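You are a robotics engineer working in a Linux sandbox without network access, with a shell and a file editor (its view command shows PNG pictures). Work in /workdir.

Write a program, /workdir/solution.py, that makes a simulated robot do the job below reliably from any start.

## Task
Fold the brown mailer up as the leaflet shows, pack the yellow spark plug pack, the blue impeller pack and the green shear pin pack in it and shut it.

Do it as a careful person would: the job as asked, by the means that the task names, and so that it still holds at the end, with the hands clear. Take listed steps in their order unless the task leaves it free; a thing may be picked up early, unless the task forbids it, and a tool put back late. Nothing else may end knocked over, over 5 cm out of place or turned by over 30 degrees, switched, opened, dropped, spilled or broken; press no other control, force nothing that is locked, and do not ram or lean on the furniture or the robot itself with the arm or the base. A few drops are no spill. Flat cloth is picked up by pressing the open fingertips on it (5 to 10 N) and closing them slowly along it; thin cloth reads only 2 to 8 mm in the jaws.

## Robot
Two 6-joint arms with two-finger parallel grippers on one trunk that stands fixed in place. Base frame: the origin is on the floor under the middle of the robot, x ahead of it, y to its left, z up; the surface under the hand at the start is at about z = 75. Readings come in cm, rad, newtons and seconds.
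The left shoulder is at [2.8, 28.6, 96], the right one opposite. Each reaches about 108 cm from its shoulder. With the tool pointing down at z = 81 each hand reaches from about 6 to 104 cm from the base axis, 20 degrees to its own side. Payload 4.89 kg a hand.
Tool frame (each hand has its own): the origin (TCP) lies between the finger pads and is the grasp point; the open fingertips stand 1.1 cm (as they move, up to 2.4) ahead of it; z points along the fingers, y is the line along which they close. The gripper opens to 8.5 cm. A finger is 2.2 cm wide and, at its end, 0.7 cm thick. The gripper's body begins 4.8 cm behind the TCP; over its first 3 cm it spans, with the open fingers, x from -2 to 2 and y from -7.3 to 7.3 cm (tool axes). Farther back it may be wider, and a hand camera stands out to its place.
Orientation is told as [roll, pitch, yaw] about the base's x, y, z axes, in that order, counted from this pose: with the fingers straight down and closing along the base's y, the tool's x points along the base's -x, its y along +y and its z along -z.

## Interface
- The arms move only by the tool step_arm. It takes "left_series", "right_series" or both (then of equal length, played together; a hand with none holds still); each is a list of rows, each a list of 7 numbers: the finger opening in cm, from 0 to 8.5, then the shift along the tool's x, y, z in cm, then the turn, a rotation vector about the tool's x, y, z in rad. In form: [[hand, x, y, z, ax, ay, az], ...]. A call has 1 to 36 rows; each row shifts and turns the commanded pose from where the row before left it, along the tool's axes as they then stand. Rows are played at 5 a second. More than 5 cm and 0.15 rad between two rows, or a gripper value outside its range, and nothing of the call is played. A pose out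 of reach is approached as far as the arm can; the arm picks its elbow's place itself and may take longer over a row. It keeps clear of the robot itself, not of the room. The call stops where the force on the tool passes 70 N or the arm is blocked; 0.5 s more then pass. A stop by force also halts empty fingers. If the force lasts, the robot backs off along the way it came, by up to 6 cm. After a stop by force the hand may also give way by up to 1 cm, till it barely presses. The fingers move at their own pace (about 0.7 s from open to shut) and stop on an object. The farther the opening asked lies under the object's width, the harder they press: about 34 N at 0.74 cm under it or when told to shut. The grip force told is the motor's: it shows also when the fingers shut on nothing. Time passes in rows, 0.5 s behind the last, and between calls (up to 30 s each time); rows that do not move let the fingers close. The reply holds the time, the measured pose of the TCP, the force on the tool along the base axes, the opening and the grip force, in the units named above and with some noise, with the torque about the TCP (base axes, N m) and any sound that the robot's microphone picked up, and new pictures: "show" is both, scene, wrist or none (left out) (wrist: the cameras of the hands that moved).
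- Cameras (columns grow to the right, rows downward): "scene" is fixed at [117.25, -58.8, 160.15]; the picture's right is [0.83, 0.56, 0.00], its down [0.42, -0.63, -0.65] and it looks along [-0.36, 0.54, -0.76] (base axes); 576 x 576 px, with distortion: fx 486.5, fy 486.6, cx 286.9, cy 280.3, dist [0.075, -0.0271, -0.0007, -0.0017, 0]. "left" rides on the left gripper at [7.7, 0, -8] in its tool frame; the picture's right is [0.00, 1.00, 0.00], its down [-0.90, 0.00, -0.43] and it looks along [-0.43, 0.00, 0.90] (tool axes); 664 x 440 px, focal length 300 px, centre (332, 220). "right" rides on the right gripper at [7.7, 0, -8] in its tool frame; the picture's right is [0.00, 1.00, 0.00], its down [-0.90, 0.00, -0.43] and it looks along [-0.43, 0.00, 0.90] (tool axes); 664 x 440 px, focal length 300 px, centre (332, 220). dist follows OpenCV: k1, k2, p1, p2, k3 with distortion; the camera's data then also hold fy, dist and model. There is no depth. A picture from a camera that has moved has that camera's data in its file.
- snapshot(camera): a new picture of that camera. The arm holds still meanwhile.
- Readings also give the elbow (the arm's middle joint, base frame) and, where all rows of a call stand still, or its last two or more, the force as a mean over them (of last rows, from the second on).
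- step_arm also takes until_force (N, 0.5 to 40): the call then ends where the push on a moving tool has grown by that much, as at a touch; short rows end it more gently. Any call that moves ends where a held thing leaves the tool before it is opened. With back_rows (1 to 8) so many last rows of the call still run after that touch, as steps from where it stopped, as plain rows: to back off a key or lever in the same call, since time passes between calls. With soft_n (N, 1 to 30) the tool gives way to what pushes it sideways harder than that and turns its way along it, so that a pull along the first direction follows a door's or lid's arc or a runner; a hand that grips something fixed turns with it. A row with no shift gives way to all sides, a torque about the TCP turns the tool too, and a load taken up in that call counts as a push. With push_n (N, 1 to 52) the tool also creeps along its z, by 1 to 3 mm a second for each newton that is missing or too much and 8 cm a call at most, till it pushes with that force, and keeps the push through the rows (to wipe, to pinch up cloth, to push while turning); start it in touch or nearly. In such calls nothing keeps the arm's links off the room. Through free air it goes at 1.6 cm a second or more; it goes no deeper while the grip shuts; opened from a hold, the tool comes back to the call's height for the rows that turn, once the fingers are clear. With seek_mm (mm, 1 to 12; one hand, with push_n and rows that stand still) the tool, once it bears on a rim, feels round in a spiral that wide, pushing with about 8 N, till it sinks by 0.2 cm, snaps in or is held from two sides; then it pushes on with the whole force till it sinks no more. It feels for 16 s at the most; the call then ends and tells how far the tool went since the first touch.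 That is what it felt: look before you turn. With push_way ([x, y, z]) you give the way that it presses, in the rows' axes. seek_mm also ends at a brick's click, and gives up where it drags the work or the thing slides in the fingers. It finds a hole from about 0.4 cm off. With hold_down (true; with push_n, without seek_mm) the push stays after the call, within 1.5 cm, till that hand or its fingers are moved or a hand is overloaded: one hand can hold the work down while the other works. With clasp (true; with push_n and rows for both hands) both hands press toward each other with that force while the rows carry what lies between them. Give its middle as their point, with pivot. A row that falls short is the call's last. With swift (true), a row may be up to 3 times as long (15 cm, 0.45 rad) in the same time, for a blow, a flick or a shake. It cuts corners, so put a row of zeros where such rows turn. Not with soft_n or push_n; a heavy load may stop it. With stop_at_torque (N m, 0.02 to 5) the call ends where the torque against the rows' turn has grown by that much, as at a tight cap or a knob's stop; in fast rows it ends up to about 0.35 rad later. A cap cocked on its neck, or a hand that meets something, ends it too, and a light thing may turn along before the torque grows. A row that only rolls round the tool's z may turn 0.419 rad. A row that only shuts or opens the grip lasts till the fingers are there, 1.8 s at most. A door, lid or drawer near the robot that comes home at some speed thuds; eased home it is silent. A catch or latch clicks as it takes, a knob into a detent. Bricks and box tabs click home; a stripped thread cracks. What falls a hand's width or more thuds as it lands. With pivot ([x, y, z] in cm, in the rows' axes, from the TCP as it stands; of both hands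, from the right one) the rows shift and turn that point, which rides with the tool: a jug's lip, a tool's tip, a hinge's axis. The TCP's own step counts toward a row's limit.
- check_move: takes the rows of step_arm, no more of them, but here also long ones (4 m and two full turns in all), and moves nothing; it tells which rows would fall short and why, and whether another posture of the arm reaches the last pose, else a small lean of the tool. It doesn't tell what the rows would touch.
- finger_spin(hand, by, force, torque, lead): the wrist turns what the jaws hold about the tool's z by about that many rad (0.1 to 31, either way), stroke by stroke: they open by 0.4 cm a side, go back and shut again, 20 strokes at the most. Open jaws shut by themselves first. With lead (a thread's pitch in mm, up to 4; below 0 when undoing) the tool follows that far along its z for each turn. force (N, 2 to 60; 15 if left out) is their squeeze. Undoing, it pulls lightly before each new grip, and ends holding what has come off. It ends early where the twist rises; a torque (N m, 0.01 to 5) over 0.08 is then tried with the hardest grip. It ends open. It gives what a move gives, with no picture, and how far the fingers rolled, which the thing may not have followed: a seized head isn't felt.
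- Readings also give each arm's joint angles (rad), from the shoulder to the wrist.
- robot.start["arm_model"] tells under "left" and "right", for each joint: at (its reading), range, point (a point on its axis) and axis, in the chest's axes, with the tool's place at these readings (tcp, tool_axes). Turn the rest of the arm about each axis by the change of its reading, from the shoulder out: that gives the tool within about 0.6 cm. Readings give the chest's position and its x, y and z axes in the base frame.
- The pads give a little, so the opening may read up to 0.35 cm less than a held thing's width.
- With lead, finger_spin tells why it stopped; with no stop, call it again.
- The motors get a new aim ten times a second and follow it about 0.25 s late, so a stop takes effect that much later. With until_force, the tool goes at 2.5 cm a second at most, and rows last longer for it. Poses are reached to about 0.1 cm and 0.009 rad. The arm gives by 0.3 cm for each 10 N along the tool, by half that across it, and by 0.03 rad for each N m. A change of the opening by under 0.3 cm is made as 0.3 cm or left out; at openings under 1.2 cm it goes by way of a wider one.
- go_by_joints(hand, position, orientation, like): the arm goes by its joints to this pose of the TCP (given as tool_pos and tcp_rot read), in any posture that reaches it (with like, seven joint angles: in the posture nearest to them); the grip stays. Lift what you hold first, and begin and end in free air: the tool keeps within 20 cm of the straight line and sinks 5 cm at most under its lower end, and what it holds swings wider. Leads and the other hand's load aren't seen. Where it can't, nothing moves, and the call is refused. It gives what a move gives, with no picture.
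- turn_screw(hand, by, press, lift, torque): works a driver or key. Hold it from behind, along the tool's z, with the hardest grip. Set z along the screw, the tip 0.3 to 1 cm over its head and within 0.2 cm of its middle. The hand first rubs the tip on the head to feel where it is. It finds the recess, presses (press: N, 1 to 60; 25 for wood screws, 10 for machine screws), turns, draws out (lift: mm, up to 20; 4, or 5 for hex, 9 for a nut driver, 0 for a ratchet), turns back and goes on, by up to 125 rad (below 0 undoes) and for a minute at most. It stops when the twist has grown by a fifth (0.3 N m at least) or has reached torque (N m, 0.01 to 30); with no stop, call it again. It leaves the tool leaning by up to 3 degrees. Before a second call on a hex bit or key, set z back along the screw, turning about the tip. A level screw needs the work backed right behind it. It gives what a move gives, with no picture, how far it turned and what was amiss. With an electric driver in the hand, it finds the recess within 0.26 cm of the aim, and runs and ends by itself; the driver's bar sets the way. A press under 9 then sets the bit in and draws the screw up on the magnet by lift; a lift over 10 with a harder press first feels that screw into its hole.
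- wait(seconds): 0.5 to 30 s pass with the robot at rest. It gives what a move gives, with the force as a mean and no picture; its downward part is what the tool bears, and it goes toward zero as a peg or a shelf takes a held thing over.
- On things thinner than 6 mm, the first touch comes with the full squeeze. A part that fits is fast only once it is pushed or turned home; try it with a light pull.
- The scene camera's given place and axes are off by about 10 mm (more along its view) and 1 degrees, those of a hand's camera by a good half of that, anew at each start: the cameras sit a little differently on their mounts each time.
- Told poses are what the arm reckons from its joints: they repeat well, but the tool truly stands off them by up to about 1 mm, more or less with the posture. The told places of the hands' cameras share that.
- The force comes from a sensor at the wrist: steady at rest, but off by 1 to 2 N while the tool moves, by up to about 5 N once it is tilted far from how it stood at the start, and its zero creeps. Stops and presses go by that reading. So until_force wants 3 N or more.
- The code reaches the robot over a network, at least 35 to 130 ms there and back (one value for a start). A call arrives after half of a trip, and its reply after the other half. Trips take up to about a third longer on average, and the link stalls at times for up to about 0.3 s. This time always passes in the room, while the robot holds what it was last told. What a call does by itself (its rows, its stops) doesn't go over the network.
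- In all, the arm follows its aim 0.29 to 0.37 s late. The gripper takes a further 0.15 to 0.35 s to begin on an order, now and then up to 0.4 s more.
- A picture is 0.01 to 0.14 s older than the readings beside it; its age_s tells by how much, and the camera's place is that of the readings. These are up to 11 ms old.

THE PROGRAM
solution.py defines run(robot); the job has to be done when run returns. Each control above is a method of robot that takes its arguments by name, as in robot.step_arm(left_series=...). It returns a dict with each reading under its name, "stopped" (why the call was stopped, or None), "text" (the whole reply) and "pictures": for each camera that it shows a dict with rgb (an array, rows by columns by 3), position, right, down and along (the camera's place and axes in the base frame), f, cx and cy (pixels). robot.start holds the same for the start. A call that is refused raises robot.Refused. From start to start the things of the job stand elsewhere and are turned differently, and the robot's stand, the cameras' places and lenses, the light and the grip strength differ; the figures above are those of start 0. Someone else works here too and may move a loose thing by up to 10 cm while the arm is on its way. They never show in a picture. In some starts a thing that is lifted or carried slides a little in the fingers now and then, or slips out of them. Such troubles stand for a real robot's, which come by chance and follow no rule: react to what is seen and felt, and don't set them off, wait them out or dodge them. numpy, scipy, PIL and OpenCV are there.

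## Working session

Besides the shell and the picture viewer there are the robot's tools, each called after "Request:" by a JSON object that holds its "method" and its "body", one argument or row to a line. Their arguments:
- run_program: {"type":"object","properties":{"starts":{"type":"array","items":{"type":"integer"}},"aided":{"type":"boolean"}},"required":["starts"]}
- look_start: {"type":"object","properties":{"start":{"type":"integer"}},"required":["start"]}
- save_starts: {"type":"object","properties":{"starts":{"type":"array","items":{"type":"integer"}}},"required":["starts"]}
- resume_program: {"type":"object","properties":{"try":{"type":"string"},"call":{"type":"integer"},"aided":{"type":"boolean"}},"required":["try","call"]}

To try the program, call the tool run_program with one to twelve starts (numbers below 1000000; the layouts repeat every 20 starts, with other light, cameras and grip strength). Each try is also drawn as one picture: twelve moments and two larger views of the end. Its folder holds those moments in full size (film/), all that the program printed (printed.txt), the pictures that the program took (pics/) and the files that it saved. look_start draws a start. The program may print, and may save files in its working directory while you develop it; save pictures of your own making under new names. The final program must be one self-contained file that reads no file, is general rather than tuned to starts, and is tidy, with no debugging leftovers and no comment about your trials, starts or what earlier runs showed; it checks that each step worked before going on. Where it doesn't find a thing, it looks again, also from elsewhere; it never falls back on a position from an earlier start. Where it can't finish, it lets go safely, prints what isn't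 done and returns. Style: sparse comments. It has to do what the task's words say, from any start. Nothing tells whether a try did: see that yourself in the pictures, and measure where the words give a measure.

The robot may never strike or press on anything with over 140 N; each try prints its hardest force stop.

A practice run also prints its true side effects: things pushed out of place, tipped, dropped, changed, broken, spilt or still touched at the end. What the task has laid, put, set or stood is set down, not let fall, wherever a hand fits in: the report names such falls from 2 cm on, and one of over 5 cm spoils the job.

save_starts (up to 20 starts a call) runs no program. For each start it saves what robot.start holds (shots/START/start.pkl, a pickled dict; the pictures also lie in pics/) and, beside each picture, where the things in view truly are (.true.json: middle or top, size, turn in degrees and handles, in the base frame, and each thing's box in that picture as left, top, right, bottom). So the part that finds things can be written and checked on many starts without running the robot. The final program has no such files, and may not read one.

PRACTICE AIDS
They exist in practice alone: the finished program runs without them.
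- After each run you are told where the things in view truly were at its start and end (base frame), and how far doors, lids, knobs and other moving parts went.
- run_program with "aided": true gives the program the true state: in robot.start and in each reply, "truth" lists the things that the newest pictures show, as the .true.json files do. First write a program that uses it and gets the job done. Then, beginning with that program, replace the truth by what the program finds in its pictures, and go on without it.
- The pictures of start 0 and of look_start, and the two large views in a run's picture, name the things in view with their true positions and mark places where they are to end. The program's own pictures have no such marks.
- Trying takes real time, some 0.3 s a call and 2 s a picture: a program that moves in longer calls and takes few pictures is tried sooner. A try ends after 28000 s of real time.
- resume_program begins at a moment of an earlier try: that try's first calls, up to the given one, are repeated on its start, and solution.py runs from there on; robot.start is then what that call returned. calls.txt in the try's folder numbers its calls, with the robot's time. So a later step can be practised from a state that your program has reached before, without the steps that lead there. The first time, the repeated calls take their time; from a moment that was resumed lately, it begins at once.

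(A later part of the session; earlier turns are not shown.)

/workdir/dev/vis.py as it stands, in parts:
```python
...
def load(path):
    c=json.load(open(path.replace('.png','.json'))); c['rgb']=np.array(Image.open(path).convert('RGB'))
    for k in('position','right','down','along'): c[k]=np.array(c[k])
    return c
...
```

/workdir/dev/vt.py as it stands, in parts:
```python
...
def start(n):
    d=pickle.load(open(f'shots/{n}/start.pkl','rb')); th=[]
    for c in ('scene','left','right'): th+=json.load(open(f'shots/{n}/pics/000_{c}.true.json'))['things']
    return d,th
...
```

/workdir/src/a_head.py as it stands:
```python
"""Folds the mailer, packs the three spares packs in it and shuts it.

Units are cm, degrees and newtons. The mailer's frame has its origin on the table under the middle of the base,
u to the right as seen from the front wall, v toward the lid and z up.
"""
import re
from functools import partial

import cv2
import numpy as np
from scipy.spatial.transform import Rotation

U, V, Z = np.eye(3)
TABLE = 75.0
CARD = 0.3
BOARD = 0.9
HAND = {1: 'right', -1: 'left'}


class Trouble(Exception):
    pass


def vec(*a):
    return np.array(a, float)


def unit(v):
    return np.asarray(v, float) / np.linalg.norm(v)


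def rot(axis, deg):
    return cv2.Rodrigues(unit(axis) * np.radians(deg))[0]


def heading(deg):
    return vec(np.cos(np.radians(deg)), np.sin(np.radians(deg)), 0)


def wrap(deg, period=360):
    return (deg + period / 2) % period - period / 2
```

```bash
cd /workdir && cat src/e_fold.py src/f_shut.py
```

```text
# ---------------------------------------------------------------- folding
# A crease keeps about 0.6 of the bend at which it is held for some seconds, so loose panels are bent far past square.

class Folding(Bench):
    def arc(self, R, origin, out, r, first, last, step=8):
        return [self.touching(R, *hinged(origin, out, Z, r, deg))
                for deg in np.linspace(first, last, int(np.ceil(abs(last - first) / step)) + 1)]

    def front_wall(self):
        self.doubts = [angles('front wall', 0, 90)]
        k = 1 if self.state['yaw'] > -90 else -1
        leaning, watch = tool(lean_u=-30 * k), (10 * k, -12, 18)
        self.move({k: [self.at((18 * k, -12, 18), tool())], -k: [self.at((-2 * k, 2, 12), leaning)]})
        self.look([k, -k])
        self.press(-k, 2 * k, 2, leaning, (0, 5, 26))
        for force in 9.5, 11, 12.5, None:
            self.go(k, self.at(watch, tool()))
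            self.look([k], self.doubts)
            if self.state['front wall'] > 9:
                break
            require(force, 'the front wall does not come off the table')
            self.prise(k, force)
        R, crease = tool(lean_v=-30), vec(4.5 * k, -6.15, 0.15)
        self.go(k, self.at((4.5 * k, -15.5, 3), R), self.at((4.5 * k, -14.5, 0.7), R), 1,
                *self.arc(R, crease, -V, 5, 8, 150), step=3)
        self.arms.wait(8)
        self.go(k, *self.arc(R, crease, -V, 5, 150, 75, 12), self.at((4 * k, -12, 10), R), self.at(watch, tool()))
        self.state.update({'front wall': 85, 'left front ear': -8, 'right front ear': -8})
        self.look([k], self.doubts)
        require(self.state['front wall'] > 72, 'the front wall does not stand')
        self.lift_off(-k, 14)
        self.go(1, self.parked(1))

    def prise(self, k, force):
        """Presses a fingertip's side against the front wall's edge and lifts it by friction."""
        start = vec(3 * k, -14.3, 0)
        self.go(k, self.at(start + Z * 8, tool()), self.at(start + Z * 0.8, tool()), 1, self.at(start + Z * 0.3, tool()), 1)
        zero = self.force(k)
        self.go(k, self.at(start - Z * 0.12, tool()), 2)
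        height = self.tips(k)[2] + 0.06 if self.force(k)[2] - zero[2] > 1.5 else -0.08
        self.go(k, self.at(start + Z * height, tool()))
        advance = 0.8
        for _ in range(7):
            half = self.axes @ V * advance / 2
            self.go(k, moved(self.arms.aim[k], half), moved(self.arms.aim[k], 2 * half), 2)
            felt = zero[1] - self.force(k)[1]
            if felt > 0.85 * force:
                break
            advance = min(0.35, (force - felt) / 24)
        arm = vec(0, self.tips(k)[1] + 1.1 + 6.15, 0)
        self.go(k, *[moved(self.arms.aim[k], self.axes @ (rot(-U, deg) @ arm - arm)) for deg in range(3, 46, 3)],
                self.at((4 * k, -15, 5.5), tool()))

    def sweep(self, *keys, step=6):
        """Poses of the right finger behind the back panels.

        A key holds their angle, the distance from the crease, u, the finger's lean back and how far it reaches past.
        """
        poses = []
        for a, b in zip(keys, keys[1:]):
            for deg, r, u, back, past in np.linspace(a, b, int(np.ceil(abs(b[0] - a[0]) / step)) + 1)[1:]:
                R = rot(-U, back) @ tool(lean_u=55)
                point, normal = hinged(vec(u, 6.15, 0.15), V, Z, r, deg)
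                poses.append(self.touching(R, point + R[:, 2] * (0, past, past), normal))
        return poses

    def back_wall(self):
        self.doubts = [angles('back wall', 0, 90), angles('lid', -6, 24)]
        R = tool(lean_u=55)
        self.grip(-1)
        self.slide(self.room([(-29, 29, -7, 12), (-17, 17, 12, 33), (17, 33, 20, 33)], (52, 18)))
        self.go(1, self.parked(1))
        self.look([1])
        level = self.tilt(1, 20, 9)
        self.go(1, self.at((16, 24, 10), R), self.at((11, 26.2, 5), R), self.at((10.7, 26.2, 0.8), R), 1,
                self.at((6, 26.2, 0.8), R), step=3)
        self.lower(level)
        self.release()

        # the crease is broken with the base held; for the full bend the holder makes way, to the left side flap
        self.press(-1, -4, -1.5, tool(lean_u=-30), (0, 0, 20))
        low, eased, high = (9, 19.8, 6, 0, 3.4), (24, 19.8, 6.2, 0, 3.2), (75, 19.5, 6.6, 10, 2.8)
        self.go(1, *self.sweep(low, eased, high), 5, *self.sweep(high, low, eased), step=2.5)
        self.lift_off(-1)
        self.go(-1, self.at((-19.5, 0, 12), outward(-1, 25), 8.5))
        self.state.update({'front wall': 84, 'back wall': 28})
        self.look([-1], self.doubts)
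        require(self.state['back wall'] > 18, 'the back wall does not lie on the finger')
        self.press(-1, -19.5, 0, outward(-1, 25), (0, 0, 25), 8.5)
        self.look([-1])

        def over(deg):
            return deg, 6.5, 8.2, 0, 0

        self.go(1, *self.sweep(eased, (55, 19.5, 6.4, 20, 3), (72, 19, 6.8, 38, 1), (73, 13, 7.5, 38, 0),
                               (76, 7.5, 8, 35, 0), (90, 6.5, 8.2, 22, 0), over(115), over(140)),
                *self.sweep(over(140), over(156), step=2), step=2.5)
        self.arms.wait(8)
        self.go(1, *self.sweep(over(156), over(115), (81, 7, 8.2, 28, 0)), self.at((19, 12, 9), rot(-U, 25) @ R),
                self.at((26, -2, 20), R))
        self.state.update({'back wall': 86, 'lid': 1, 'left back ear': -14, 'right back ear': -14})
        self.look([1], self.doubts)
        require(self.state['back wall'] > 74, 'the back wall does not stand')
        self.lift_off(-1)

    def ears(self, k):
        names = {end: f'{HAND[k]} {name} ear' for end, name in ((-1, 'front'), (1, 'back'))}
        self.doubts = [angles(name, -12, 90, 17) for name in names.values()]
        self.grip(-k)
        self.slide()
        self.look([k])
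        for end, name in names.items():
            if self.state[name] < 72:
                self.ear(k, end)
                self.state[name] = 87
        self.go(k, self.at((17 * k, 0, 16), outward(k)))
        self.look([k], self.doubts)
        require(min(self.state[name] for name in names.values()) > 72, 'an ear is not folded in')

    def ear(self, k, end):
        R, first = rot(Z, -8 * k * end) @ tool(lean_u=55 * k), -52 if end > 0 else -40

        def at(deg, z):
            return self.touching(R, *hinged(vec(10 * k, 6.15 * end, z), U * k, -V * end, 4.9, deg))

        self.go(k, self.at((19 * k, 12 * end, 6), R), at(first, 3), 1,
                *[at(deg, np.interp(deg, (50, 152), (3, 1.7))) for deg in np.linspace(first + 12, 152, 17)], step=3)
        self.arms.wait(6)
        self.go(k, *[at(deg, np.interp(deg, (90, 152), (1, 1.7))) for deg in np.linspace(152, 78, 7)],
                self.at((15 * k, 0, 4), R), self.at((19 * k, 0, 6), R))

    def side_wall(self, k):
        outer, top, inner = names = [f'{HAND[k]} {name}' for name in ('outer wall', 'wall top', 'inner wall')]
        locked = dict(zip(names, (90, 82, 97)))
        sprung = [(deg, 0, 0) for deg in range(0, 60, 10)] + [(50, 20, 30), (50, 38, 66)]
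        self.doubts = [[locked] + [dict(zip(names, bends)) for bends in sprung]]
        first, out, R = self.state[f'{HAND[-k]} outer wall'] < 45, U * k, tool(lean_u=45 * k)
        self.grip(-k)
        self.slide()
        self.go(k, self.at(out * 26 + Z * 10, R))
        self.look([k])
        if self.state[top] + self.state[inner] > 40:
            aside = moved(self.rolling(k, 64), self.axes @ out * 7)
            self.go(k, moved(aside, Z * 8), aside, *[self.rolling(k, deg) for deg in range(64, 153, 8)], 2, step=2)
        else:
            about = 20 if first else 10.5
            level = self.state[outer] < 20 and self.tilt(k, about, np.degrees(6.6 / (about + 23.5)))
            self.go(k, self.at(out * 25 + Z * 3, R), 1, self.at(out * 20 + Z * 3, R), step=3)
            if level:
                self.lower(level)
            self.go(k, *self.arc(R, out * 10.33 + Z * 0.15, out, 10.2, 24, 88), 2,
                    *[self.rolling(k, deg) for deg in range(8, 153, 8)], 2)
        clicked = self.lock(k, first)
        self.state.update(locked)
        self.arms.sync(k)
        self.arms.set_gap(k, 3)
        self.go(k, self.arms.drawn_back(k, 8), self.at((14 * k, -2, 16), tool()))
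        if self.holder is None:
            self.arms.sync(-k)
            self.arms.set_gap(-k, 2.5)
            self.go(-k, self.arms.drawn_back(-k, 9), self.at((-22 * k, -4, 14), tool(lean_u=-45 * k)))
        require(clicked, 'the tabs did not click')
        self.state.update({'front wall': 90, 'back wall': 88.5})
        self.state.update({f'{HAND[k]} {name} ear': 90 for name in ('front', 'back')})
        self.look([k], self.doubts)
        require(self.state[outer] > 80, 'the side wall does not stand')

    def astride(self, k, inner, lean, gap=None):
        """The inner fingertip at that point and, unless a gap is given, the outer pad on the outer wall."""
        across = U * k * np.cos(np.radians(lean)) - Z * np.sin(np.radians(lean))
        if gap is None:
            gap = (10.5 + 3.7 * np.sin(np.radians(max(0, -lean))) - inner[0] * k) / (across[0] * k)
        return self.at(inner + across * gap / 2, tool(lean_u=lean * k), gap)

    def rolling(self, k, deg):
        """The pose that holds the outer wall upright and the inner wall bent over by deg."""
        top, _ = hinged(vec(10.33 * k, 0, 6.45), Z, -U * k, 0.67, min(deg * 0.8, 90))
        point, normal = hinged(top, Z, -U * k, np.interp(deg, (90, 130), (5.2, 5.5)), deg)
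        lean = np.interp(deg, (0, 60, 90, 120, 152), (45, 45, 35, 20, -4))
        inner = point + normal * (0.15 + 0.75 * max(0, np.cos(np.radians(deg + lean))))
        return self.astride(k, inner, lean, min(deg / 9, 7.5) if deg < 90 else None)

    def lock(self, k, first):
        """Squeezes the double wall and pushes it down till its tabs click."""
        closing = [self.astride(k, vec(u * k, 0, z), lean) for u, z, lean in np.linspace((6.95, 1.53, -4), (9.52, 1.7, 0), 7)]
        shut, clicks = moved(closing[-1], gap=0), self.arms.clicks
        for again in False, True:
            if again:
                self.go(k, shut, 1, *closing[::-1], 2)
            self.go(k, *closing[1:], shut, 3)
            if not 0.7 < self.arms.gap(k) < 1.3:
                return False
            if first and not again:
                self.square_back_wall(-k)
            for depth in 0.6, 1.2, 1.6:
                if self.arms.clicks < clicks + 2:
                    self.go(k, moved(shut, -Z * depth), 1, step=0.3)
            if self.arms.clicks > clicks:
                return True
        return False

    def square_back_wall(self, k):
        """A back wall that leans holds the wall top up with its ear, so the holder draws it upright by the other."""
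        def at(deg, gap, back=0):
            turn = rot(U, deg - 90)
            R = turn @ tool(lean_v=-20)
            return self.at(vec(10 * k, 6.15, 0.15) + turn @ vec(0, -3.65, 1.9) - R[:, 2] * back, R, 0, gap)

        now = min(self.state['back wall'], 88)
        self.release()
        self.go(k, at(now, 3, 9), at(now, 3, 5))
        self.go(k, at(now, 3), 1, step=1.5)
        if self.arms.set_gap(k, 0) > 0.15:
            self.go(k, at(91, 0), moved(at(91, 0), -Z * 0.8), 2, step=0.2)


# ---------------------------------------------------------------- packing and shutting

SLOTS = {GREEN: (-3.0, -7.8), YELLOW: (3.8, 7.8), BLUE: (0.8, None)}  # u to set down at, u of the far side once pushed


class Job(Folding):
    def make_ready(self):
        """Brings the box farther out, where the hands can lean over it toward the robot."""
        self.doubts = []
        self.grip(-1)
        self.go(1, self.parked(1))
        self.slide(self.room([(-13, 21, -8, 9), (-20, 20, 9, 24)], (62, 6)))
        self.release()
        self.move({k: [self.parked(k)] for k in HAND})
        self.look([1, -1])

    def grasp(self, pack, state, height=0.0, gap=None):
        """The pose that takes the pack across its width, with the camera away from the lid."""
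        centre = vec(state['x'], state['y'], TABLE + state['z'] + 0.6)
        way = unit((centre - self.point((0, 12, 0))) * (1, 1, 0)) - 0.8 * U
        camera = max(state['yaw'], state['yaw'] + 180, key=lambda deg: heading(deg) @ way)
        R = tool(camera, *(11 * heading(camera)[:2]))
        return centre - R[:, 2] * tip_length(pack.width) + Z * height, R, pack.width + 2 if gap is None else gap

    def approach(self, pack):
        """Ends just over the pack, having seen it from there; looks round where it is not as last seen."""
        lookouts = [(24, 0), (36, 8), (36, -10), (0, -3), (-24, 0)]
        state, near = self.packs[pack], 0
        for _ in range(9):
            if state is None:
                require(lookouts, f'the {pack.name} is not in sight')
                self.go(1, moved(self.arms.aim[1], Z * 6), self.at((*lookouts.pop(0), 22), tool(lean_v=-11)), 2)
                x, y, _ = self.arms.aim[1][0]
                state, near = self.spot(pack, [self.arms.view('right')], {'x': x, 'y': y}, 36), 0
                continue
            over = self.grasp(pack, state, 5 if near else 12)
            self.go(1, moved(self.arms.aim[1], Z * max(0, over[0][2] - self.arms.aim[1][0][2])), over, 2)
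            seen = self.packs[pack] = self.spot(pack, [self.arms.view('right')], state, 13)
            stays = seen and np.hypot(seen['x'] - state['x'], seen['y'] - state['y']) < 2
            if stays and near:
                return seen
            state, near = seen, stays
        raise Trouble(f'the {pack.name} does not lie still')

    def is_packed(self, pack):
        state = self.packs[pack]
        if state is None:
            return False
        corners = np.array([self.local(corner) for corner in pack.posed(pack.corners, state)[0]])
        return np.all(abs(corners - 0.3 * V) < (8.7, 5.5, 4))

    def pack(self, pack):
        self.doubts = []
        u, far_side = SLOTS[pack]
        state = self.approach(pack)
        self.go(1, self.grasp(pack, state, 3.5))
        require(not self.go(1, self.grasp(pack, state), step=0.5, until_force=8), 'a finger landed on something')
        squeeze = pack.width - 0.8
        self.picked = self.grasp(pack, state, gap=squeeze)
        require(abs(self.arms.set_gap(1, squeeze) - pack.width) < 0.45, f'the {pack.name} is not in the fingers')

        R = tool(lean_v=-11)

        def at(u, v, z):
            return self.at((u, v, z), R, pack.width, squeeze)

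        boxed = abs(self.local(self.picked[0])[0]) < 10
        self.go(1, moved(self.picked, Z * 2), moved(self.picked, Z * 8), *[] if boxed else [at(20, -2, 9.5)],
                at(u, -1.5, 9.5), 1, carrying=True)
        require(self.arms.gap(1) > squeeze + 0.3, f'the {pack.name} slipped out')
        x, y, z = self.point((u, -1.5, 8.9))
        held = {'x': x, 'y': y, 'z': z - TABLE, 'yaw': self.state['yaw'] + 90}
        seen, agree, _ = find(self.look([1]), pack, held, 3, 1, [held['yaw']], {'x': 1, 'y': 1, 'z': 0.5, 'yaw': 1})
        slid = self.axes[:2, 1] @ (seen['x'] - x, seen['y'] - y) if agree > 15 else 0
        self.go(1, at(u, 0.35 - slid, 9), 1, at(u, 0.35 - slid, 4.2), step=1.5, carrying=True)
        self.go(1, at(u, 0.35 - slid, 0.5), step=0.3, until_force=4, carrying=True)
        require(self.tips(1)[2] < 2.4, f'the {pack.name} does not go down')
        self.picked = None
        self.arms.set_gap(1, pack.width + 0.7)
        if far_side:
            k = np.sign(far_side)
            start, end = u - k * (pack.width / 2 + 1.5), far_side - k * (pack.width + 0.7)
            self.go(1, moved(self.arms.aim[1], Z * 3), 1, self.at((start, 0.35, 4.2), R), 3, self.at((start, 0.35, 1), R), 1,
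                    self.at((end, 0.35, 1), R), 2, self.at((end - k * 0.6, 0.35, 1), R), step=1.5)
        self.go(1, moved(self.arms.aim[1], Z * 8), self.at((0, -1, 14), R, 6))
        views = self.look([1])
        for other in list(SLOTS)[:list(SLOTS).index(pack) + 1]:
            self.packs[other] = self.spot(other, views, self.state, 12)
        self.go(1, self.at((20, -3, 14), R, 6))
        require(self.is_packed(pack), f'the {pack.name} does not lie in the mailer')

    def on_lid(self, lid, bend=None):
        """Origin and axes of the lid, or of the tuck flap at that bend: z runs along the panel, v out of its back."""
        back = rot(U, np.clip(self.state['back wall'], 87, 90) - 90)
        origin, turn = vec(0, 6.15, 0.15) + back @ Z * 6.29, back @ rot(U, lid)
        return (origin, turn) if bend is None else (origin + turn @ Z * 11.98, turn @ rot(U, bend))

    def wings(self):
        """Both hands bend the wings and bring the lid over till the wings are inside the side walls."""
        names = {k: HAND[k] + ' lid wing' for k in HAND}
        self.doubts = [angles('lid', 0, 60), *[angles(name, 0, 90, 15) for name in names.values()]]
        self.move({k: [self.at((18 * k, -4, 22), outward(k), 4)] for k in HAND})
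        self.look([1, -1], self.doubts)

        def at(k, lid, wing, gap, back=0):
            origin, turn = self.on_lid(lid)
            bent = rot(Z, -k * wing)
            return self.at(origin + turn @ (vec(9.2 * k, 0, 7.7 + back) + bent @ U * k * 3), turn @ bent @ outward(k), 0, gap)

        def both(*keys):
            self.move({k: [key if isinstance(key, int) else at(k, *key) for key in keys] for k in HAND})

        lid, bent = self.state['lid'], np.mean([self.state[name] for name in names.values()])
        both((lid, bent, 4, 9), 1, (lid, bent, 4), 1)
        both((lid, bent, 0))
        require(all(0.15 < self.arms.gap(k) < 0.7 for k in HAND), 'a wing is not in the fingers')
        upright = min(lid, 10)
        both((upright, bent, 0), *[(upright, wing, 0) for wing in np.linspace(bent, 96, 13)[1:]], 2,
             *[(deg, 96, 0) for deg in np.linspace(upright, 58, 10)[1:]], (58, 90, 0))
        self.arms.wait(5)
        both((50, 90, 0))
        both((50, 90, 2))
        both((50, 90, 2, 5), 1)
        self.move({k: [moved(self.arms.aim[k], self.axes @ U * 8 * k), self.at((22 * k, -4, 20), outward(k), 2)] for k in HAND})
        self.state.update({'lid': 42, **dict.fromkeys(names.values(), 88)})
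        self.look([1, -1], self.doubts)
        require(self.state['lid'] > 27 and min(self.state[name] for name in names.values()) > 75, 'the wings are not inside')

    def tuck_flap(self):
        """The right hand takes the flap from the side and bends it."""
        self.doubts = [angles('lid', 12, 72), angles('tuck flap', 0, 90, 10)]
        lid, bent = self.state['lid'], self.state['tuck flap']

        def at(lid, bend, u, gap):
            origin, turn = self.on_lid(lid, bend)
            return self.at(origin + turn @ vec(u, 0, 3.2), turn @ np.column_stack([Z, V, -U]), 0, gap)

        self.go(1, at(lid, bent, 18, 3.5), at(lid, bent, 11, 3.5), at(lid, bent, 6.3, 3.5), 1)
        require(0.15 < self.arms.set_gap(1, 0) < 0.7, 'the tuck flap is not in the fingers')
        self.go(1, *[at(*key, 6.3, 0) for key in np.linspace((lid, bent), (47, 95), 13)[1:]], 15,
                *[at(47, bend, 6.3, 0) for bend in (87, 78, 69, 60)])
        self.arms.set_gap(1, 2.5)
        self.go(1, at(47, 60, 16, 2.5), self.at((22, -4, 20), outward(1), 6))
        self.state.update({'lid': 42, 'tuck flap': 54})
        self.look([1, -1], self.doubts)
        require(self.state['tuck flap'] > 30, 'the tuck flap is not bent')

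    def shut(self):
        """One hand, astride the lid's front crease, guides the flap in and presses; the other backs the box."""
        def inside(lid):
            return 180 - lid - np.degrees(np.arcsin(12 * (1 - np.sin(np.radians(lid))) / 5.6))

        def astride(lid, bend, back=0, wider=0):
            (a, A), (b, B) = self.on_lid(lid), self.on_lid(lid, bend)
            a, b = a + A @ vec(0, 0.15, 9), b + B @ vec(0, 0.15, 3.8)
            across = unit(b - a)
            R = np.column_stack([U, across, np.cross(U, across)])
            return self.at((a + b) / 2 - R[:, 2] * back, R, min(np.linalg.norm(b - a) + wider, 8.5))

        def pressing(lid, lean):
            origin, turn = self.on_lid(lid)
            R = tool(0, lean_v=-lean)
            return self.at(origin + turn @ vec(0, 0.15, 9) + R[:, 1] * 2.6, R, 5.2)

        self.doubts = [[{'lid': lid, 'tuck flap': bend} for lid in range(24, 91, 6) for bend in (50, 68)]
                       + [{'lid': lid, 'tuck flap': inside(lid)} for lid in range(66, 91, 3)],
                       *[angles(HAND[k] + ' lid wing', 45, 90, 15) for k in HAND]]
        lid, bend = self.state['lid'], self.state['tuck flap']
        R = tool(180, -45, 25)
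        stop = vec(0, 6.45 + tip_extent(R, V), 4.3)
        self.go(-1, self.at((-20, 12, 14), R), self.at(stop + vec(-2, 2.5, 2), R), self.at(stop, R))
        if bend < inside(max(lid, 62)) - 8:
            self.go(1, astride(lid, bend, 7, 1.5), astride(lid, bend, 1.5, 1.5), astride(lid, bend, 0, 0.6), 1,
                    *[astride(*key) for key in np.linspace((lid, bend), (max(lid, 54), 118), 9)[1:]], 3)
            self.go(1, *[astride(deg, 118) for deg in (57, 60, 63, 66, 69)], 2, pressing(70, 32), 2, pressing(72, 15))
        else:
            self.go(1, moved(pressing(lid, 5), Z * 6), pressing(lid, 5))
        self.go(1, *[pressing(deg, 5) for deg in (76, 80, 84, 87, 90, 92) if deg > lid], 10)
        self.lift_off(1)
        self.lift_off(-1)
        self.move({k: [self.at((24 * k, -6, 14), tool(lean_u=30 * k))] for k in HAND})
        self.arms.wait(4)
        self.state.update({'lid': 90, 'tuck flap': 90})
        self.look([1, -1], self.doubts)
        require(self.state['lid'] > 84 and self.state['tuck flap'] > 80, 'the lid does not stay shut')

    def steps(self):
        return [('raising the front wall', self.front_wall), ('raising the back wall', self.back_wall),
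                *[(f'folding the {HAND[k]} ears in', partial(self.ears, k)) for k in (1, -1)],
                *[(f'rolling the {HAND[k]} side wall', partial(self.side_wall, k)) for k in (-1, 1)],
                ('setting the box ready', self.make_ready),
                *[(f'packing the {pack.name}', partial(self.pack, pack)) for pack in SLOTS],
                ('bending the wings', self.wings), ('bending the tuck flap', self.tuck_flap),
                ('shutting the lid', self.shut)]

    def attempt(self, name, step):
        for tries in range(4):
            try:
                if tries:
                    self.withdraw()
                    self.look([1, -1], self.doubts)
                step()
                return True
            except (Trouble, self.robot.Refused) as trouble:
                print(f'{name}: {trouble}')
        return False


def run(robot):
    job = Job(robot)
    steps = job.steps()
    try:
        job.survey()
        while steps and job.attempt(*steps[0]):
            del steps[0]
        if steps:
            job.withdraw()
    except (Trouble, robot.Refused) as trouble:
        print(trouble)
    print('not done: ' + ', '.join(name for name, _ in steps) if steps else 'the mailer is packed and shut')
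```

View /workdir/start0/pics/000_scene.png

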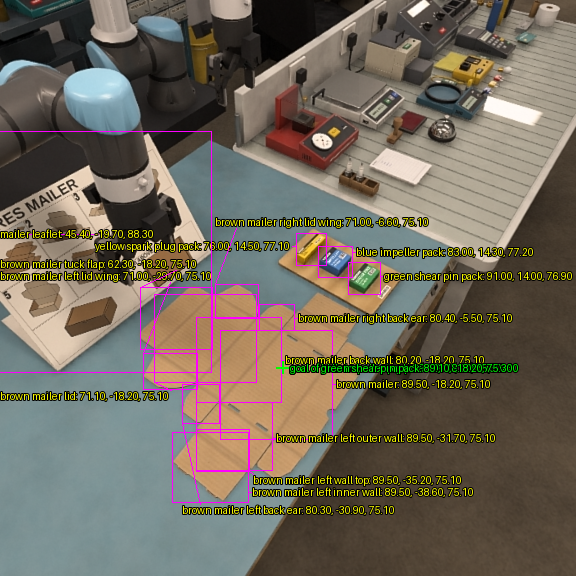

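```bash
cd /workdir && cat dev/vt.py dev/lib0.py && ls runs/044 runs/044/* | head -60 && python3 - <<'E'
import pickle
s=pickle.load(open('shots/3/start.pkl','rb'))
print({k:(v if k not in('pictures',) else list(v)) for k,v in s.items()})
E
```

```text
import sys, json, glob, pickle, time; sys.path.insert(0,'dev')
exec(open('src/a_head.py').read()+open('src/b_see.py').read())
import vis
np.set_printoptions(precision=2, suppress=True, linewidth=200)
M=MAILER; Z6=np.zeros(6)
def flat(x,y,yaw): return dict(x=x,y=y,yaw=yaw,z=0,roll=0,**{h:0.0 for h in M.HINGES})
def true_pose(things):
    T={t['name'].replace('brown mailer ',''):t for t in things}
    ref = {'brown mailer': (0, 0), 'back wall': (0, 6.15), 'front wall': (0, -6.15), 'left outer wall': (-10.33, 0), 'right outer wall': (10.33, 0)}
    A=[];P=[];yaws=[]
    for n,q in ref.items():
        t=T.get(n)
        if t is None: continue
        A.append(q); P.append((t.get('pivot') or t['centre'])[:2])
        if 'axis' in t:
            yaws.append(heading(np.degrees(np.arctan2(t['axis'][1], t['axis'][0])) + {'back wall': 0, 'front wall': 180, 'left outer wall': -90, 'right outer wall': 90}[n]))
    y=np.mean(yaws,0); yaw=np.degrees(np.arctan2(y[1],y[0])); c=np.mean(np.array(P)-np.array(A)@rot(Z,yaw)[:2,:2].T,0)
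    s=flat(c[0],c[1],yaw)
    for h in M.HINGES:
        if h in T: s[h]=T[h]['now']
    return s
def start(n):
    d=pickle.load(open(f'shots/{n}/start.pkl','rb')); th=[]
    for c in ('scene','left','right'): th+=json.load(open(f'shots/{n}/pics/000_{c}.true.json'))['things']
    return d,th
def mounts(cams,t=0.6,r=0.6): return {(c,i):(t if i<3 else r) for c in cams for i in range(6)}
def draw(view,shape,state,reach=3,k=1):
    im=cv2.resize(view.lens['rgb'],None,fx=k,fy=k,interpolation=cv2.INTER_CUBIC).copy()
    idx,n,o,t=outline_offsets(view,shape,state,reach); p=view.project(np.vstack(shape.posed(shape.samples,state)),state)[idx]
    for q,oo,tt in zip(p,o,t): cv2.circle(im,tuple(np.round(((q+0.5)*k-0.5)*16).astype(int).tolist()),16,(0,255,0) if abs(oo)<2 else (255,0,0) if tt else (255,255,0),-1,shift=4)
    return im
def save(ims,path='v/a.png',cols=2):
    h=max(i.shape[0] for i in ims); w=max(i.shape[1] for i in ims); S=np.zeros((h*((len(ims)+cols-1)//cols),w*cols,3),np.uint8)
    for k,i in enumerate(ims): S[k//cols*h:k//cols*h+i.shape[0],k%cols*w:k%cols*w+i.shape[1]]=i
    cv2.imwrite(path,S[...,::-1])
import numpy as np, pickle, cv2, re
from scipy.spatial.transform import Rotation as Rot
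np.set_printoptions(precision=2, suppress=True, linewidth=200)
DOWN = np.diag([-1.0, 1.0, -1.0])
def unit(v):
    v = np.asarray(v, float); return v / np.linalg.norm(v)
def rot(axis, deg):
    return Rot.from_rotvec(unit(axis) * np.radians(deg)).as_matrix()
def frame(z, y):
    z = unit(z); y = np.asarray(y, float); y = unit(y - z * (y @ z))
    return np.column_stack([np.cross(y, z), y, z])
def tip_len(gap):
    return np.interp(gap, [0, 2, 4, 6, 8.5], [2.4, 2.35, 2.15, 1.8, 1.1])
class Rig:
    def __init__(s, robot):
        s.robot = robot; s.r = robot.start; s.cmd = {}; s.truth = {}
        for h in ('left', 'right'):
            p, R = s.pose(h); s.cmd[h] = (p, R, min(8.5, max(0, s.r[h + '_finger_gap'])))
        s.note(s.r)
    def note(s, r):
        s.r = r; s.heard = getattr(s, 'heard', '') + ' '.join(re.findall(r'heard: .*', r['text']))
        s.seen = {t['name'].replace('brown mailer ', ''): t for t in (r.get('truth') or [])} if not isinstance(r.get('truth'), dict) else {t['name'].replace('brown mailer ', ''): t for t in r['truth']['things']}
        s.truth.update(s.seen)
    def pose(s, h):
        return np.array(s.r[h + '_tool_pos']), Rot.from_euler('xyz', s.r[h + '_tcp_rot']).as_matrix() @ DOWN
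    def force(s, h):
        return np.array(s.r[h + '_contact_force'])
    def sync(s, h):
        p, R = s.pose(h); s.cmd[h] = (p, R, s.cmd[h][2])
    def line(s, a, b, step=4.0, turn=0.14, n=1):
        rv = Rot.from_matrix(a[1].T @ b[1]).as_rotvec()
        n = int(max(n, np.ceil(np.linalg.norm(b[0] - a[0]) / step), np.ceil(np.linalg.norm(rv) / turn)))
        return [(a[0] + (b[0] - a[0]) * k / n, a[1] @ Rot.from_rotvec(rv * k / n).as_matrix(), b[2]) for k in range(1, n + 1)]
    def route(s, h, poses, **k):
        out = []; a = s.cmd[h]
        for b in poses:
            if isinstance(b, int): out += [a] * b
            else: out += s.line(a, b, **k); a = b
        return out
    def rows(s, h, path):
        p, R, _ = s.cmd[h]; rows = []
        for q, Q, g in path:
            rows.append([float(g), *map(float, R.T @ (q - p)), *map(float, Rot.from_matrix(R.T @ Q).as_rotvec())]); p, R = q, Q
        return rows
    def play(s, paths, **opt):
        n = max(len(v) for v in paths.values())
        paths = {h: v + [v[-1]] * (n - len(v)) for h, v in paths.items()}
        i = 0
        while i < n:
            o = dict(opt)
            if i + 36 < n: o.pop('show', None)
            r = s.robot.step_arm(**{h + '_series': s.rows(h, v[i:i + 36]) for h, v in paths.items()}, **o)
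            s.note(r)
            for h, v in paths.items(): s.cmd[h] = v[i:i + 36][-1]
            if r['stopped']:
                if 'as was asked' not in r['stopped']: print('  stopped:', r['stopped'][:200])
                for h in paths: s.sync(h)
                if 'held thing left' not in r['stopped']: break
                i += int(re.search(r'row (\d+)', r['stopped']).group(1)) - 1
                paths = {h: s.line(s.cmd[h], v[i]) + v[i + 1:] for h, v in paths.items()}
                return s.play(paths, **opt)
            i += 36
        extra = [l for l in r['text'].split('\n') if not l.startswith(('time', 'left_', 'right_', 'chest', 'stopped', 'left joints', 'right joints'))]
        extra = [l for l in extra if not l.startswith('stops so')]
        if extra: print('  text:', extra)
        return r
    def go(s, h, poses, step=4.0, turn=0.14, **opt):
        return s.play({h: s.route(h, poses, step=step, turn=turn)}, **opt)
    def shift(s, h, d, step=4.0, gap=None, **opt):
        p, R, g = s.cmd[h]
        return s.go(h, [(p + np.asarray(d, float), R, g if gap is None else gap)], step=step, **opt)
    def snap(s, cam):
        r = s.robot.snapshot(camera=cam); t = dict(s.r); t.update(r); s.note(t); return r['pictures'][cam]
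    def angles(s):
        return ' '.join(f"{n.replace('left','L').replace('right','R').replace(' ','')}={t['now']:.0f}" for n, t in sorted(s.seen.items()) if 'now' in t and abs(t['now']) > 0.4)
    def say(s, tag, hs=('left', 'right')):
        print(tag, f"t={s.r['time']:.1f}", *[f"{h[0].upper()} p{s.pose(h)[0]} F{s.force(h)} g{s.r[h+'_finger_gap']}" for h in hs], '|', s.angles(), '|', s.seen.get('brown mailer', {}).get('centre'), s.seen.get('brown mailer', {}).get('yaw'))
{'stopped': None, 'text': 'time: 0.0\nleft_tool_pos: [53.84, 15.6, 100.45]\nleft_tcp_rot: [0.0, 0.0, 0.0]\nleft_contact_force: [0.0, 0.0, 0.0]\nleft_wrist_torque: [0.0, 0.0, 0.0]\nleft_finger_gap: 8.5\nleft_finger_force: 0.0\nleft_joint angles: [0.257, 0.143, 0.0, 1.777, 1.92, 1.571, 0.257]\nleft_elbow: [11.7, 39.79, 138.09]\nright_tool_pos: [69.74, -24.95, 102.01]\nright_tcp_rot: [0.0, 0.0, 0.0]\nright_contact_force: [0.0, 0.0, 0.0]\nright_wrist_torque: [0.0, 0.0, 0.0]\nright_finger_gap: 8.5\nright_finger_force: 0.0\nright_joint angles: [0.058, 0.398, 0.0, 1.405, 1.803, 1.571, 0.058]\nright_elbow: [22.4, -40.4, 135.2]\nchest position: [0.03, -0.01, 95.99]\nchest axes: [[1.0, -0.0004, 0.0], [0.0004, 1.0, 0.0], [0.0, 0.0, 1.0]]', 'time': 0.0, 'left_tool_pos': [53.84, 15.6, 100.45], 'left_tcp_rot': [0.0, 0.0, 0.0], 'left_contact_force': [0.0, 0.0, 0.0], 'left_wrist_torque': [0.0, 0.0, 0.0], 'left_finger_gap': 8.5, 'left_finger_force': 0.0, 'left_joint angles': [0.257, 0.143, 0.0, 1.777, 1.92, 1.571, 0.257], 'left_elbow': [11.7, 39.79, 138.09], 'right_tool_pos': [69.74, -24.95, 102.01], 'right_tcp_rot': [0.0, 0.0, 0.0], 'right_contact_force': [0.0, 0.0, 0.0], 'right_wrist_torque': [0.0, 0.0, 0.0], 'right_finger_gap': 8.5, 'right_finger_force': 0.0, 'right_joint angles': [0.058, 0.398, 0.0, 1.405, 1.803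, 1.571, 0.058], 'right_elbow': [22.4, -40.4, 135.2], 'chest position': [0.03, -0.01, 95.99], 'chest axes': [[1.0, -0.0004, 0.0], [0.0004, 1.0, 0.0], [0.0, 0.0, 1.0]], 'pictures': ['scene', 'right', 'left'], 'arm_model': {'left': {'at': [0.25604, 0.14364, 0.0, 1.77605, 1.92073, 1.57027, 0.25587], 'range': [[-2.96706, 2.96706], [-1.65806, 1.95477], [0.0, 0.0], [0.03491, 2.86234], [-1.15192, 4.76475], [-2.96706, 2.96706], [-3.05433, 3.05433]], 'point': [[6.0, 42.0, 0.0], [2.51, 28.65, 0.0], [2.51, 28.65, 0.0], [11.71, 39.78, 42.06], [47.35, 30.45, 28.66], [44.13, 18.17, 28.66], [53.81, 15.63, 18.67]], 'axis': [[0.0, 0.0, -1.0], [0.2532, 0.9674, 0.0], [0.0, 0.0, 0.0], [0.2532, 0.9674, 0.0], [-0.2532, -0.9674, 0.0], [0.9674, -0.2532, 0.0009], [-0.0007, 0.0007, 1.0]], 'slides': [False, False, False, False, False, False, False], 'tcp': [53.82, 15.62, 4.46], 'tool_axes': [[-1.0, 0.0001, -0.0007], [0.0001, 1.0, -0.0007], [0.0007, -0.0007, -1.0]]}, 'right': {'at': [0.05742, 0.39741, 0.0, 1.40464, 1.80258, 1.57097, 0.05725], 'range': [[-2.96706, 2.96706], [-1.65806, 1.95477], [0.0, 0.0], [0.03491, 2.86234], [-1.15192, 4.76475], [-2.96706, 2.96706], [-3.05433, 3.05433]], 'point': [[6.0, -42.0, 0.0], [5.21, -28.22, 0.0], [5.21, -28.22, 0.0], [22.38, -40.36, 39.19], [60.47, -38.17, 30.21], [59.75, -25.49, 30.21], [69.73, -24.92, 20.21]], 'axis': [[0.0, 0.0, 1.0], [-0.0573, 0.9984, 0.0], [0.0, 0.0, 0.0], [-0.0573, 0.9984, 0.0], [0.0573, -0.9984, 0.0], [-0.9984, -0.0573, -0.0005], [0.0005, -0.0001, -1.0]], 'slides': [False, False, False, False, False, False, False], 'tcp': [69.74, -24.92, 6.01], 'tool_axes': [[-1.0, -0.0001, -0.0005], [-0.0001, 1.0, -0.0001], [0.0005, -0.0001, -1.0]]}}}ls: cannot access 'runs/044': No such file or directory
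ls: cannot access 'runs/044/*': No such file or directory
```

```bash
cd /workdir && ls runs | tail -8; d=$(ls -d runs/044* | head -1); ls $d; head -c 1500 $d/calls.txt; echo; tail -20 $d/printed.txt; nproc; free -g; cat dev/vis.py | head -50; python3 -c "
import json; print(json.dumps(json.load(open('shots/3/pics/000_scene.true.json'))['things'][:6],indent=0)[:2500])"
```

```text
037_start2
038_start2
039_start2
040_start3
041_start3
042_start3
043_start3
044_start3
calls.txt
film
film.png
log.pkl
pics
printed.txt
solution.py
1 2.7 s step_arm
2 5.3 s step_arm
3 7.0 s step_arm
4 8.3 s step_arm
5 11.3 s step_arm
6 12.8 s step_arm
7 14.3 s step_arm
8 17.9 s step_arm
9 20.5 s step_arm
10 20.5 s snapshot
11 26.8 s step_arm
12 35.4 s wait
13 38.8 s step_arm
14 38.9 s snapshot
15 40.3 s step_arm
16 42.9 s step_arm
17 46.5 s step_arm
18 48.0 s step_arm
19 49.6 s step_arm
20 50.7 s step_arm
21 56.0 s step_arm
22 57.1 s step_arm
23 58.4 s step_arm
24 59.4 s step_arm
25 63.5 s step_arm
26 65.0 s step_arm
27 66.2 s step_arm
28 66.3 s snapshot
29 69.4 s step_arm
30 72.4 s step_arm
31 73.9 s step_arm
32 76.8 s step_arm
33 78.0 s step_arm
34 80.3 s step_arm
35 80.4 s snapshot
36 84.7 s step_arm
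37 89.8 s step_arm
38 94.3 s wait
39 98.9 s wait
40 103.5 s wait
41 108.0 s wait
42 112.6 s wait
43 117.1 s wait
44 122.7 s wait
45 122.7 s snapshot
46 128.7 s step_arm
47 128.8 s snapshot
48 130.2 s step_arm
49 132.5 s step_arm
50 134.0 s step_arm
51 135.7 s step_arm
52 142.8 s step_arm
53 149.4 s wait
54 152.2 s step_arm
55 157.9 s step_arm
56 164.5 s wait
57 167.3 s step_arm
58 168.6 s step_arm
59 168.7 s snapshot
60 171.7 s step_arm
61 173.6 s step_arm
62 175.1 s step_arm
63 176.3 s step_arm
64 177.4 s step_arm
65 180.5 s step_arm
66 186.1 s step_arm
67 192.7 s wait
68 195.5 s step_arm
69 201.2 s step_arm
70 207.8 s wait
71 210.6 s step_arm
72 211.9 s step_arm
73 211.9 s snapshot
74 213.2 s step_arm
75 214.3 s step_arm
76 216.2 s step_arm
77 217.4 s step_arm
78 219.9 s step_arm
79 224.3 s step_arm
80 225.2 s step_arm

look ears t=169 r tip[24.06 -1.95 13.9 ] F[ 0.5  0.2 -0.7] g0.0 | backwall=81 frontwall=90 Lbackear=-12 Lfrontear=-8 Linnerwall=0 Llidwing=1 Lwalltop=-1 lid=1 Rfrontear=88 | [52.28 19.62] -90.0
gripped t=175 r tip[ 4.44 -6.3   3.22] F[0.  3.2 0. ] g0.32 | backwall=80 frontwall=90 Lbackear=-12 Lfrontear=-8 Llidwing=1 Lwalltop=-1 lid=1 Rbackear=86 Rfrontear=88 | [52.28 19.62] -90.0
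bent t=186 l tip[-6.26 -2.69  1.77] F[-2.  -0.4 -0.1] g0.0 | backwall=80 frontwall=90 Lbackear=-12 Lfrontear=148 Linnerwall=0 Llidwing=1 Lwalltop=-0 lid=1 Rbackear=86 Rfrontear=88 | [52.28 19.62] -90.0
held t=193 l tip[-6.27 -2.69  1.77] F[-1.9 -0.4 -0.1] g0.0 | backwall=80 frontwall=90 Lbackear=-12 Lfrontear=148 Linnerwall=0 Llidwing=1 Lwalltop=-0 lid=1 Rbackear=86 Rfrontear=88 | [52.28 19.62] -90.0
off t=196 l tip[-18.99   0.04   6.04] F[ 0.2  0.3 -0.1] g0.0 | backwall=80 frontwall=90 Lbackear=-12 Lfrontear=87 Linnerwall=0 Llidwing=1 Lwalltop=-0 lid=1 Rbackear=86 Rfrontear=88 | [52.28 19.62] -90.0
bent t=201 l tip[-6.25  2.67  1.75] F[-0.9 -0.9  1.1] g0.0 | backwall=86 frontwall=90 Lbackear=150 Lfrontear=87 Linnerwall=0 Llidwing=1 Lwalltop=-0 lid=1 Rbackear=86 Rfrontear=88 | [52.28 19.62] -90.0
held t=208 l tip[-6.27  2.68  1.76] F[-0.8 -0.8  0.9] g0.0 | backwall=82 frontwall=90 Lbackear=148 Lfrontear=87 Linnerwall=0 Llidwing=1 Lwalltop=-0 lid=1 Rbackear=86 Rfrontear=88 | [52.28 19.62] -90.0
off t=211 l tip[-19.08  -0.02   6.01] F[-0.2 -0.5  0.5] g0.0 | backwall=82 frontwall=90 Lbackear=87 Lfrontear=87 Linnerwall=0 Llidwing=1 Lwalltop=-0 lid=1 Rbackear=86 Rfrontear=88 | [52.28 19.62] -90.0
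look ears t=212 l tip[-23.95  -1.82  14.05] F[ 0.7 -1.   0.5] g0.0 | backwall=81 frontwall=90 Lfrontear=87 Linnerwall=0 lid=1 Rbackear=86 Rfrontear=88 | [52.07 19.68] -90.0
flap 5.799999999999997
up t=220 l tip[-11.39  -0.01  10.37] F[-1.5 -1.  -0.2] g0.0 | backwall=81 frontwall=90 Lbackear=88 Lfrontear=89 Linnerwall=5 Llidwing=1 Louterwall=83 Lwalltop=6 Rbackear=86 Rfrontear=88 Routerwall=1 Rwalltop=1 | [52.07 19.68] -90.0
  stopped: stopped in row 21 (left hand): the held thing left the tool; the commanded pose is now the measured one
rolled t=225 l tip[-8.8  -0.01  1.92] F[ 0.2 -1.   1.4] g3.92 | backwall=83 frontwall=90 Lbackear=91 Lfrontear=90 Linnerwall=74 Llidwing=1 Louterwall=89 Lwalltop=77 lid=1 Rbackear=86 Rfrontear=88 Routerwall=1 Rwalltop=1 | [52.07 19.68] -90.0
pinched t=228 l tip[-9.97  0.01  1.73] F[-1.2 -0.8  0.6] g0.91 | backwall=83 frontwall=90 Lbackear=90 Lfrontear=90 Linnerwall=111 Llidwing=1 Louterwall=90 Lwalltop=69 lid=1 Rbackear=86 Rfrontear=88 Routerwall=1 Rwalltop=1 | [52.07 19.68] -90.0
pushed t=229 l tip[-9.98  0.02  1.73] F[-0.8 -4.9 16.1] g0.91 | backwall=83 frontwall=90 Lbackear=90 Lfrontear=90 Linnerwall=111 Llidwing=1 Louterwall=90 Lwalltop=69 lid=1 Rbackear=86 Rfrontear=88 Routerwall=1 Rwalltop=1 | [52.07 19.68] -90.0
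pushed t=231 l tip[-9.97  0.05  1.64] F[-1.4 -8.3 29.6] g0.91 | backwall=83 frontwall=90 Lbackear=90 Lfrontear=90 Linnerwall=108 Llidwing=1 Louterwall=90 Lwalltop=72 lid=1 Rbackear=86 Rfrontear=88 Routerwall=1 Rwalltop=1 | [52.07 19.68] -90.0
pushed t=232 l tip[-9.96  0.12  1.28] F[ 1.7 -5.6 30.1] g0.91 | backwall=84 frontwall=90 Lbackear=90 Lfrontear=90 Linnerwall=104 Llidwing=1 Louterwall=90 Lwalltop=76 lid=1 Rbackear=86 Rfrontear=88 Routerwall=1 Rwalltop=1 | [52.07 19.68] -90.0
look side t=236 l tip[-13.97  -1.78  15.99] F[-0.4 -0.4 -0.6] g0.0 | backwall=84 frontwall=90 Lbackear=90 Linnerwall=104 Llidwing=1 Louterwall=90 Lwalltop=75 lid=1 Rbackear=86 Rfrontear=88 Routerwall=1 Rwalltop=1 | [51.88 19.7 ] -90.0

failed left wall top
2
               total        used        free      shared  buff/cache   available
Mem:               3           0           3           0           0           3
Swap:              0           0           0
import json, numpy as np, cv2
from PIL import Image
def load(path):
    c=json.load(open(path.replace('.png','.json'))); c['rgb']=np.array(Image.open(path).convert('RGB'))
    for k in('position','right','down','along'): c[k]=np.array(c[k])
    return c
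def project(c,P):
    d=P-c['position']; z=d@c['along']; x=(d@c['right'])/z; y=(d@c['down'])/z
    if c.get('dist') is not None:
        k1,k2,p1,p2,k3=c['dist']; r2=x*x+y*y; s=1+k1*r2+k2*r2*r2+k3*r2**3
        x,y=x*s+2*p1*x*y+p2*(r2+2*x*x),y*s+p1*(r2+2*y*y)+2*p2*x*y
    return np.stack([c['cx']+c['f']*x,c['cy']+c.get('fy',c['f'])*y],-1)
def rect(c,centre,yaw,u0,u1,v0,v1,ppc,z=75.3):
    a=np.radians(yaw); U=np.array([np.cos(a),np.sin(a),0]); V=np.array([-np.sin(a),np.cos(a),0])
    u,v=np.meshgrid(np.arange(u0,u1,1/ppc),np.arange(v1,v0,-1/ppc))
    P=np.array([centre[0],centre[1],z])+u[...,None]*U+v[...,None]*V
    q=project(c,P).astype(np.float32)
    im=cv2.remap(c['rgb'],q[...,0]-0.5,q[...,1]-0.5,cv2.INTER_CUBIC)
    return im
def grid(im,u0,u1,v0,v1,ppc,step=2):
    im=im.copy()
    for u in range(int(np.ceil(u0/step))*step,int(u1)+1,step):
        for v in range(int(np.ceil(v0/step))*step,int(v1)+1,step):
            cv2.drawMarker(im,(int((u-u0)*ppc),int((v1-v)*ppc)),(255,0,0),cv2.MARKER_CROSS,5,1)
        cv2.putText(im,str(u),(int((u-u0)*ppc)-8,12),0,0.4,(255,255,0),1)
    for v in range(int(np.ceil(v0/step))*step,int(v1)+1,step):
        cv2.putText(im,str(v),(0,int((v1-v)*ppc)+4),0,0.4,(255,255,0),1)
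    return im
def sheet(paths,out,cols=3,scale=1.0):
    ims=[Image.open(p).convert('RGB') for p in paths]
    w=max(i.width for i in ims); h=max(i.height for i in ims)
    S=Image.new('RGB',(w*cols,h*((len(ims)+cols-1)//cols)))
    from PIL import ImageDraw
    for k,i in enumerate(ims):
        ImageDraw.Draw(i).text((4,4),paths[k].split('/')[-1],fill=(255,255,0)); S.paste(i,((k%cols)*w,(k//cols)*h))
    if scale!=1: S=S.resize((int(S.width*scale),int(S.height*scale)),Image.LANCZOS)
    S.save(out)
[
{
"name": "brown mailer",
"centre": [
52.9,
18.7,
75.1
],
"size": [
20.6,
12.3,
0.3
],
"yaw": -90.0,
"tilt": 0,
"foot_top_z": [
75.0,
75.3
],
"box": [
259,
284,
353,
356
]
},
{
"name": "yellow spark plug pack",
"centre": [
45.0,
-23.7,
77.1
],
"size": [
9.0,
2.6,
2.4
],
"yaw": 94.0,
"tilt": 0,
"foot_top_z": [
75.9,
78.3
],
"box": [
398,
210,
419,
238
]
},
{
"name": "brown mailer inside",
"top": [
53.3,
18.7,
75.3
],
"size": [
16.2,
9.6
],
"yaw": -90.0
},
{
"name": "blue impeller pack",
"centre": [
51.9,
-23.2,
77.2
],
"size": [
5.6,
5.4,
2.6
],
"yaw": 94.0,
"tilt": 0,
"foot_top_z": [
75.9,
78.5
],
"box": [
367,
206,
395,
230
]
},
{
"name": "green shear pin pack",
"centre": [
59.9,
-22.6,
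76.9
],
"size": [
7.0,
4.2,
2.0
],
"yaw": 94.0,
"tilt": 0,
"foot_top_z": [
75.9,
77.9
],
"box": [
338,
202,
362,
224
]
},
{
"name": "brown mailer back wall",
"centre": [
62.2,
18.7,
75.1
],
"moves": "turns",
"axis": [
0.01,
-1.0,
0.0
],
"pivot": [
59.1,
18.7,
75.1
],
"now": -0.0,
"shut_open": [
90.0,
0.0
],
"box": [
233,
279,
301,
338
]
}
]
```

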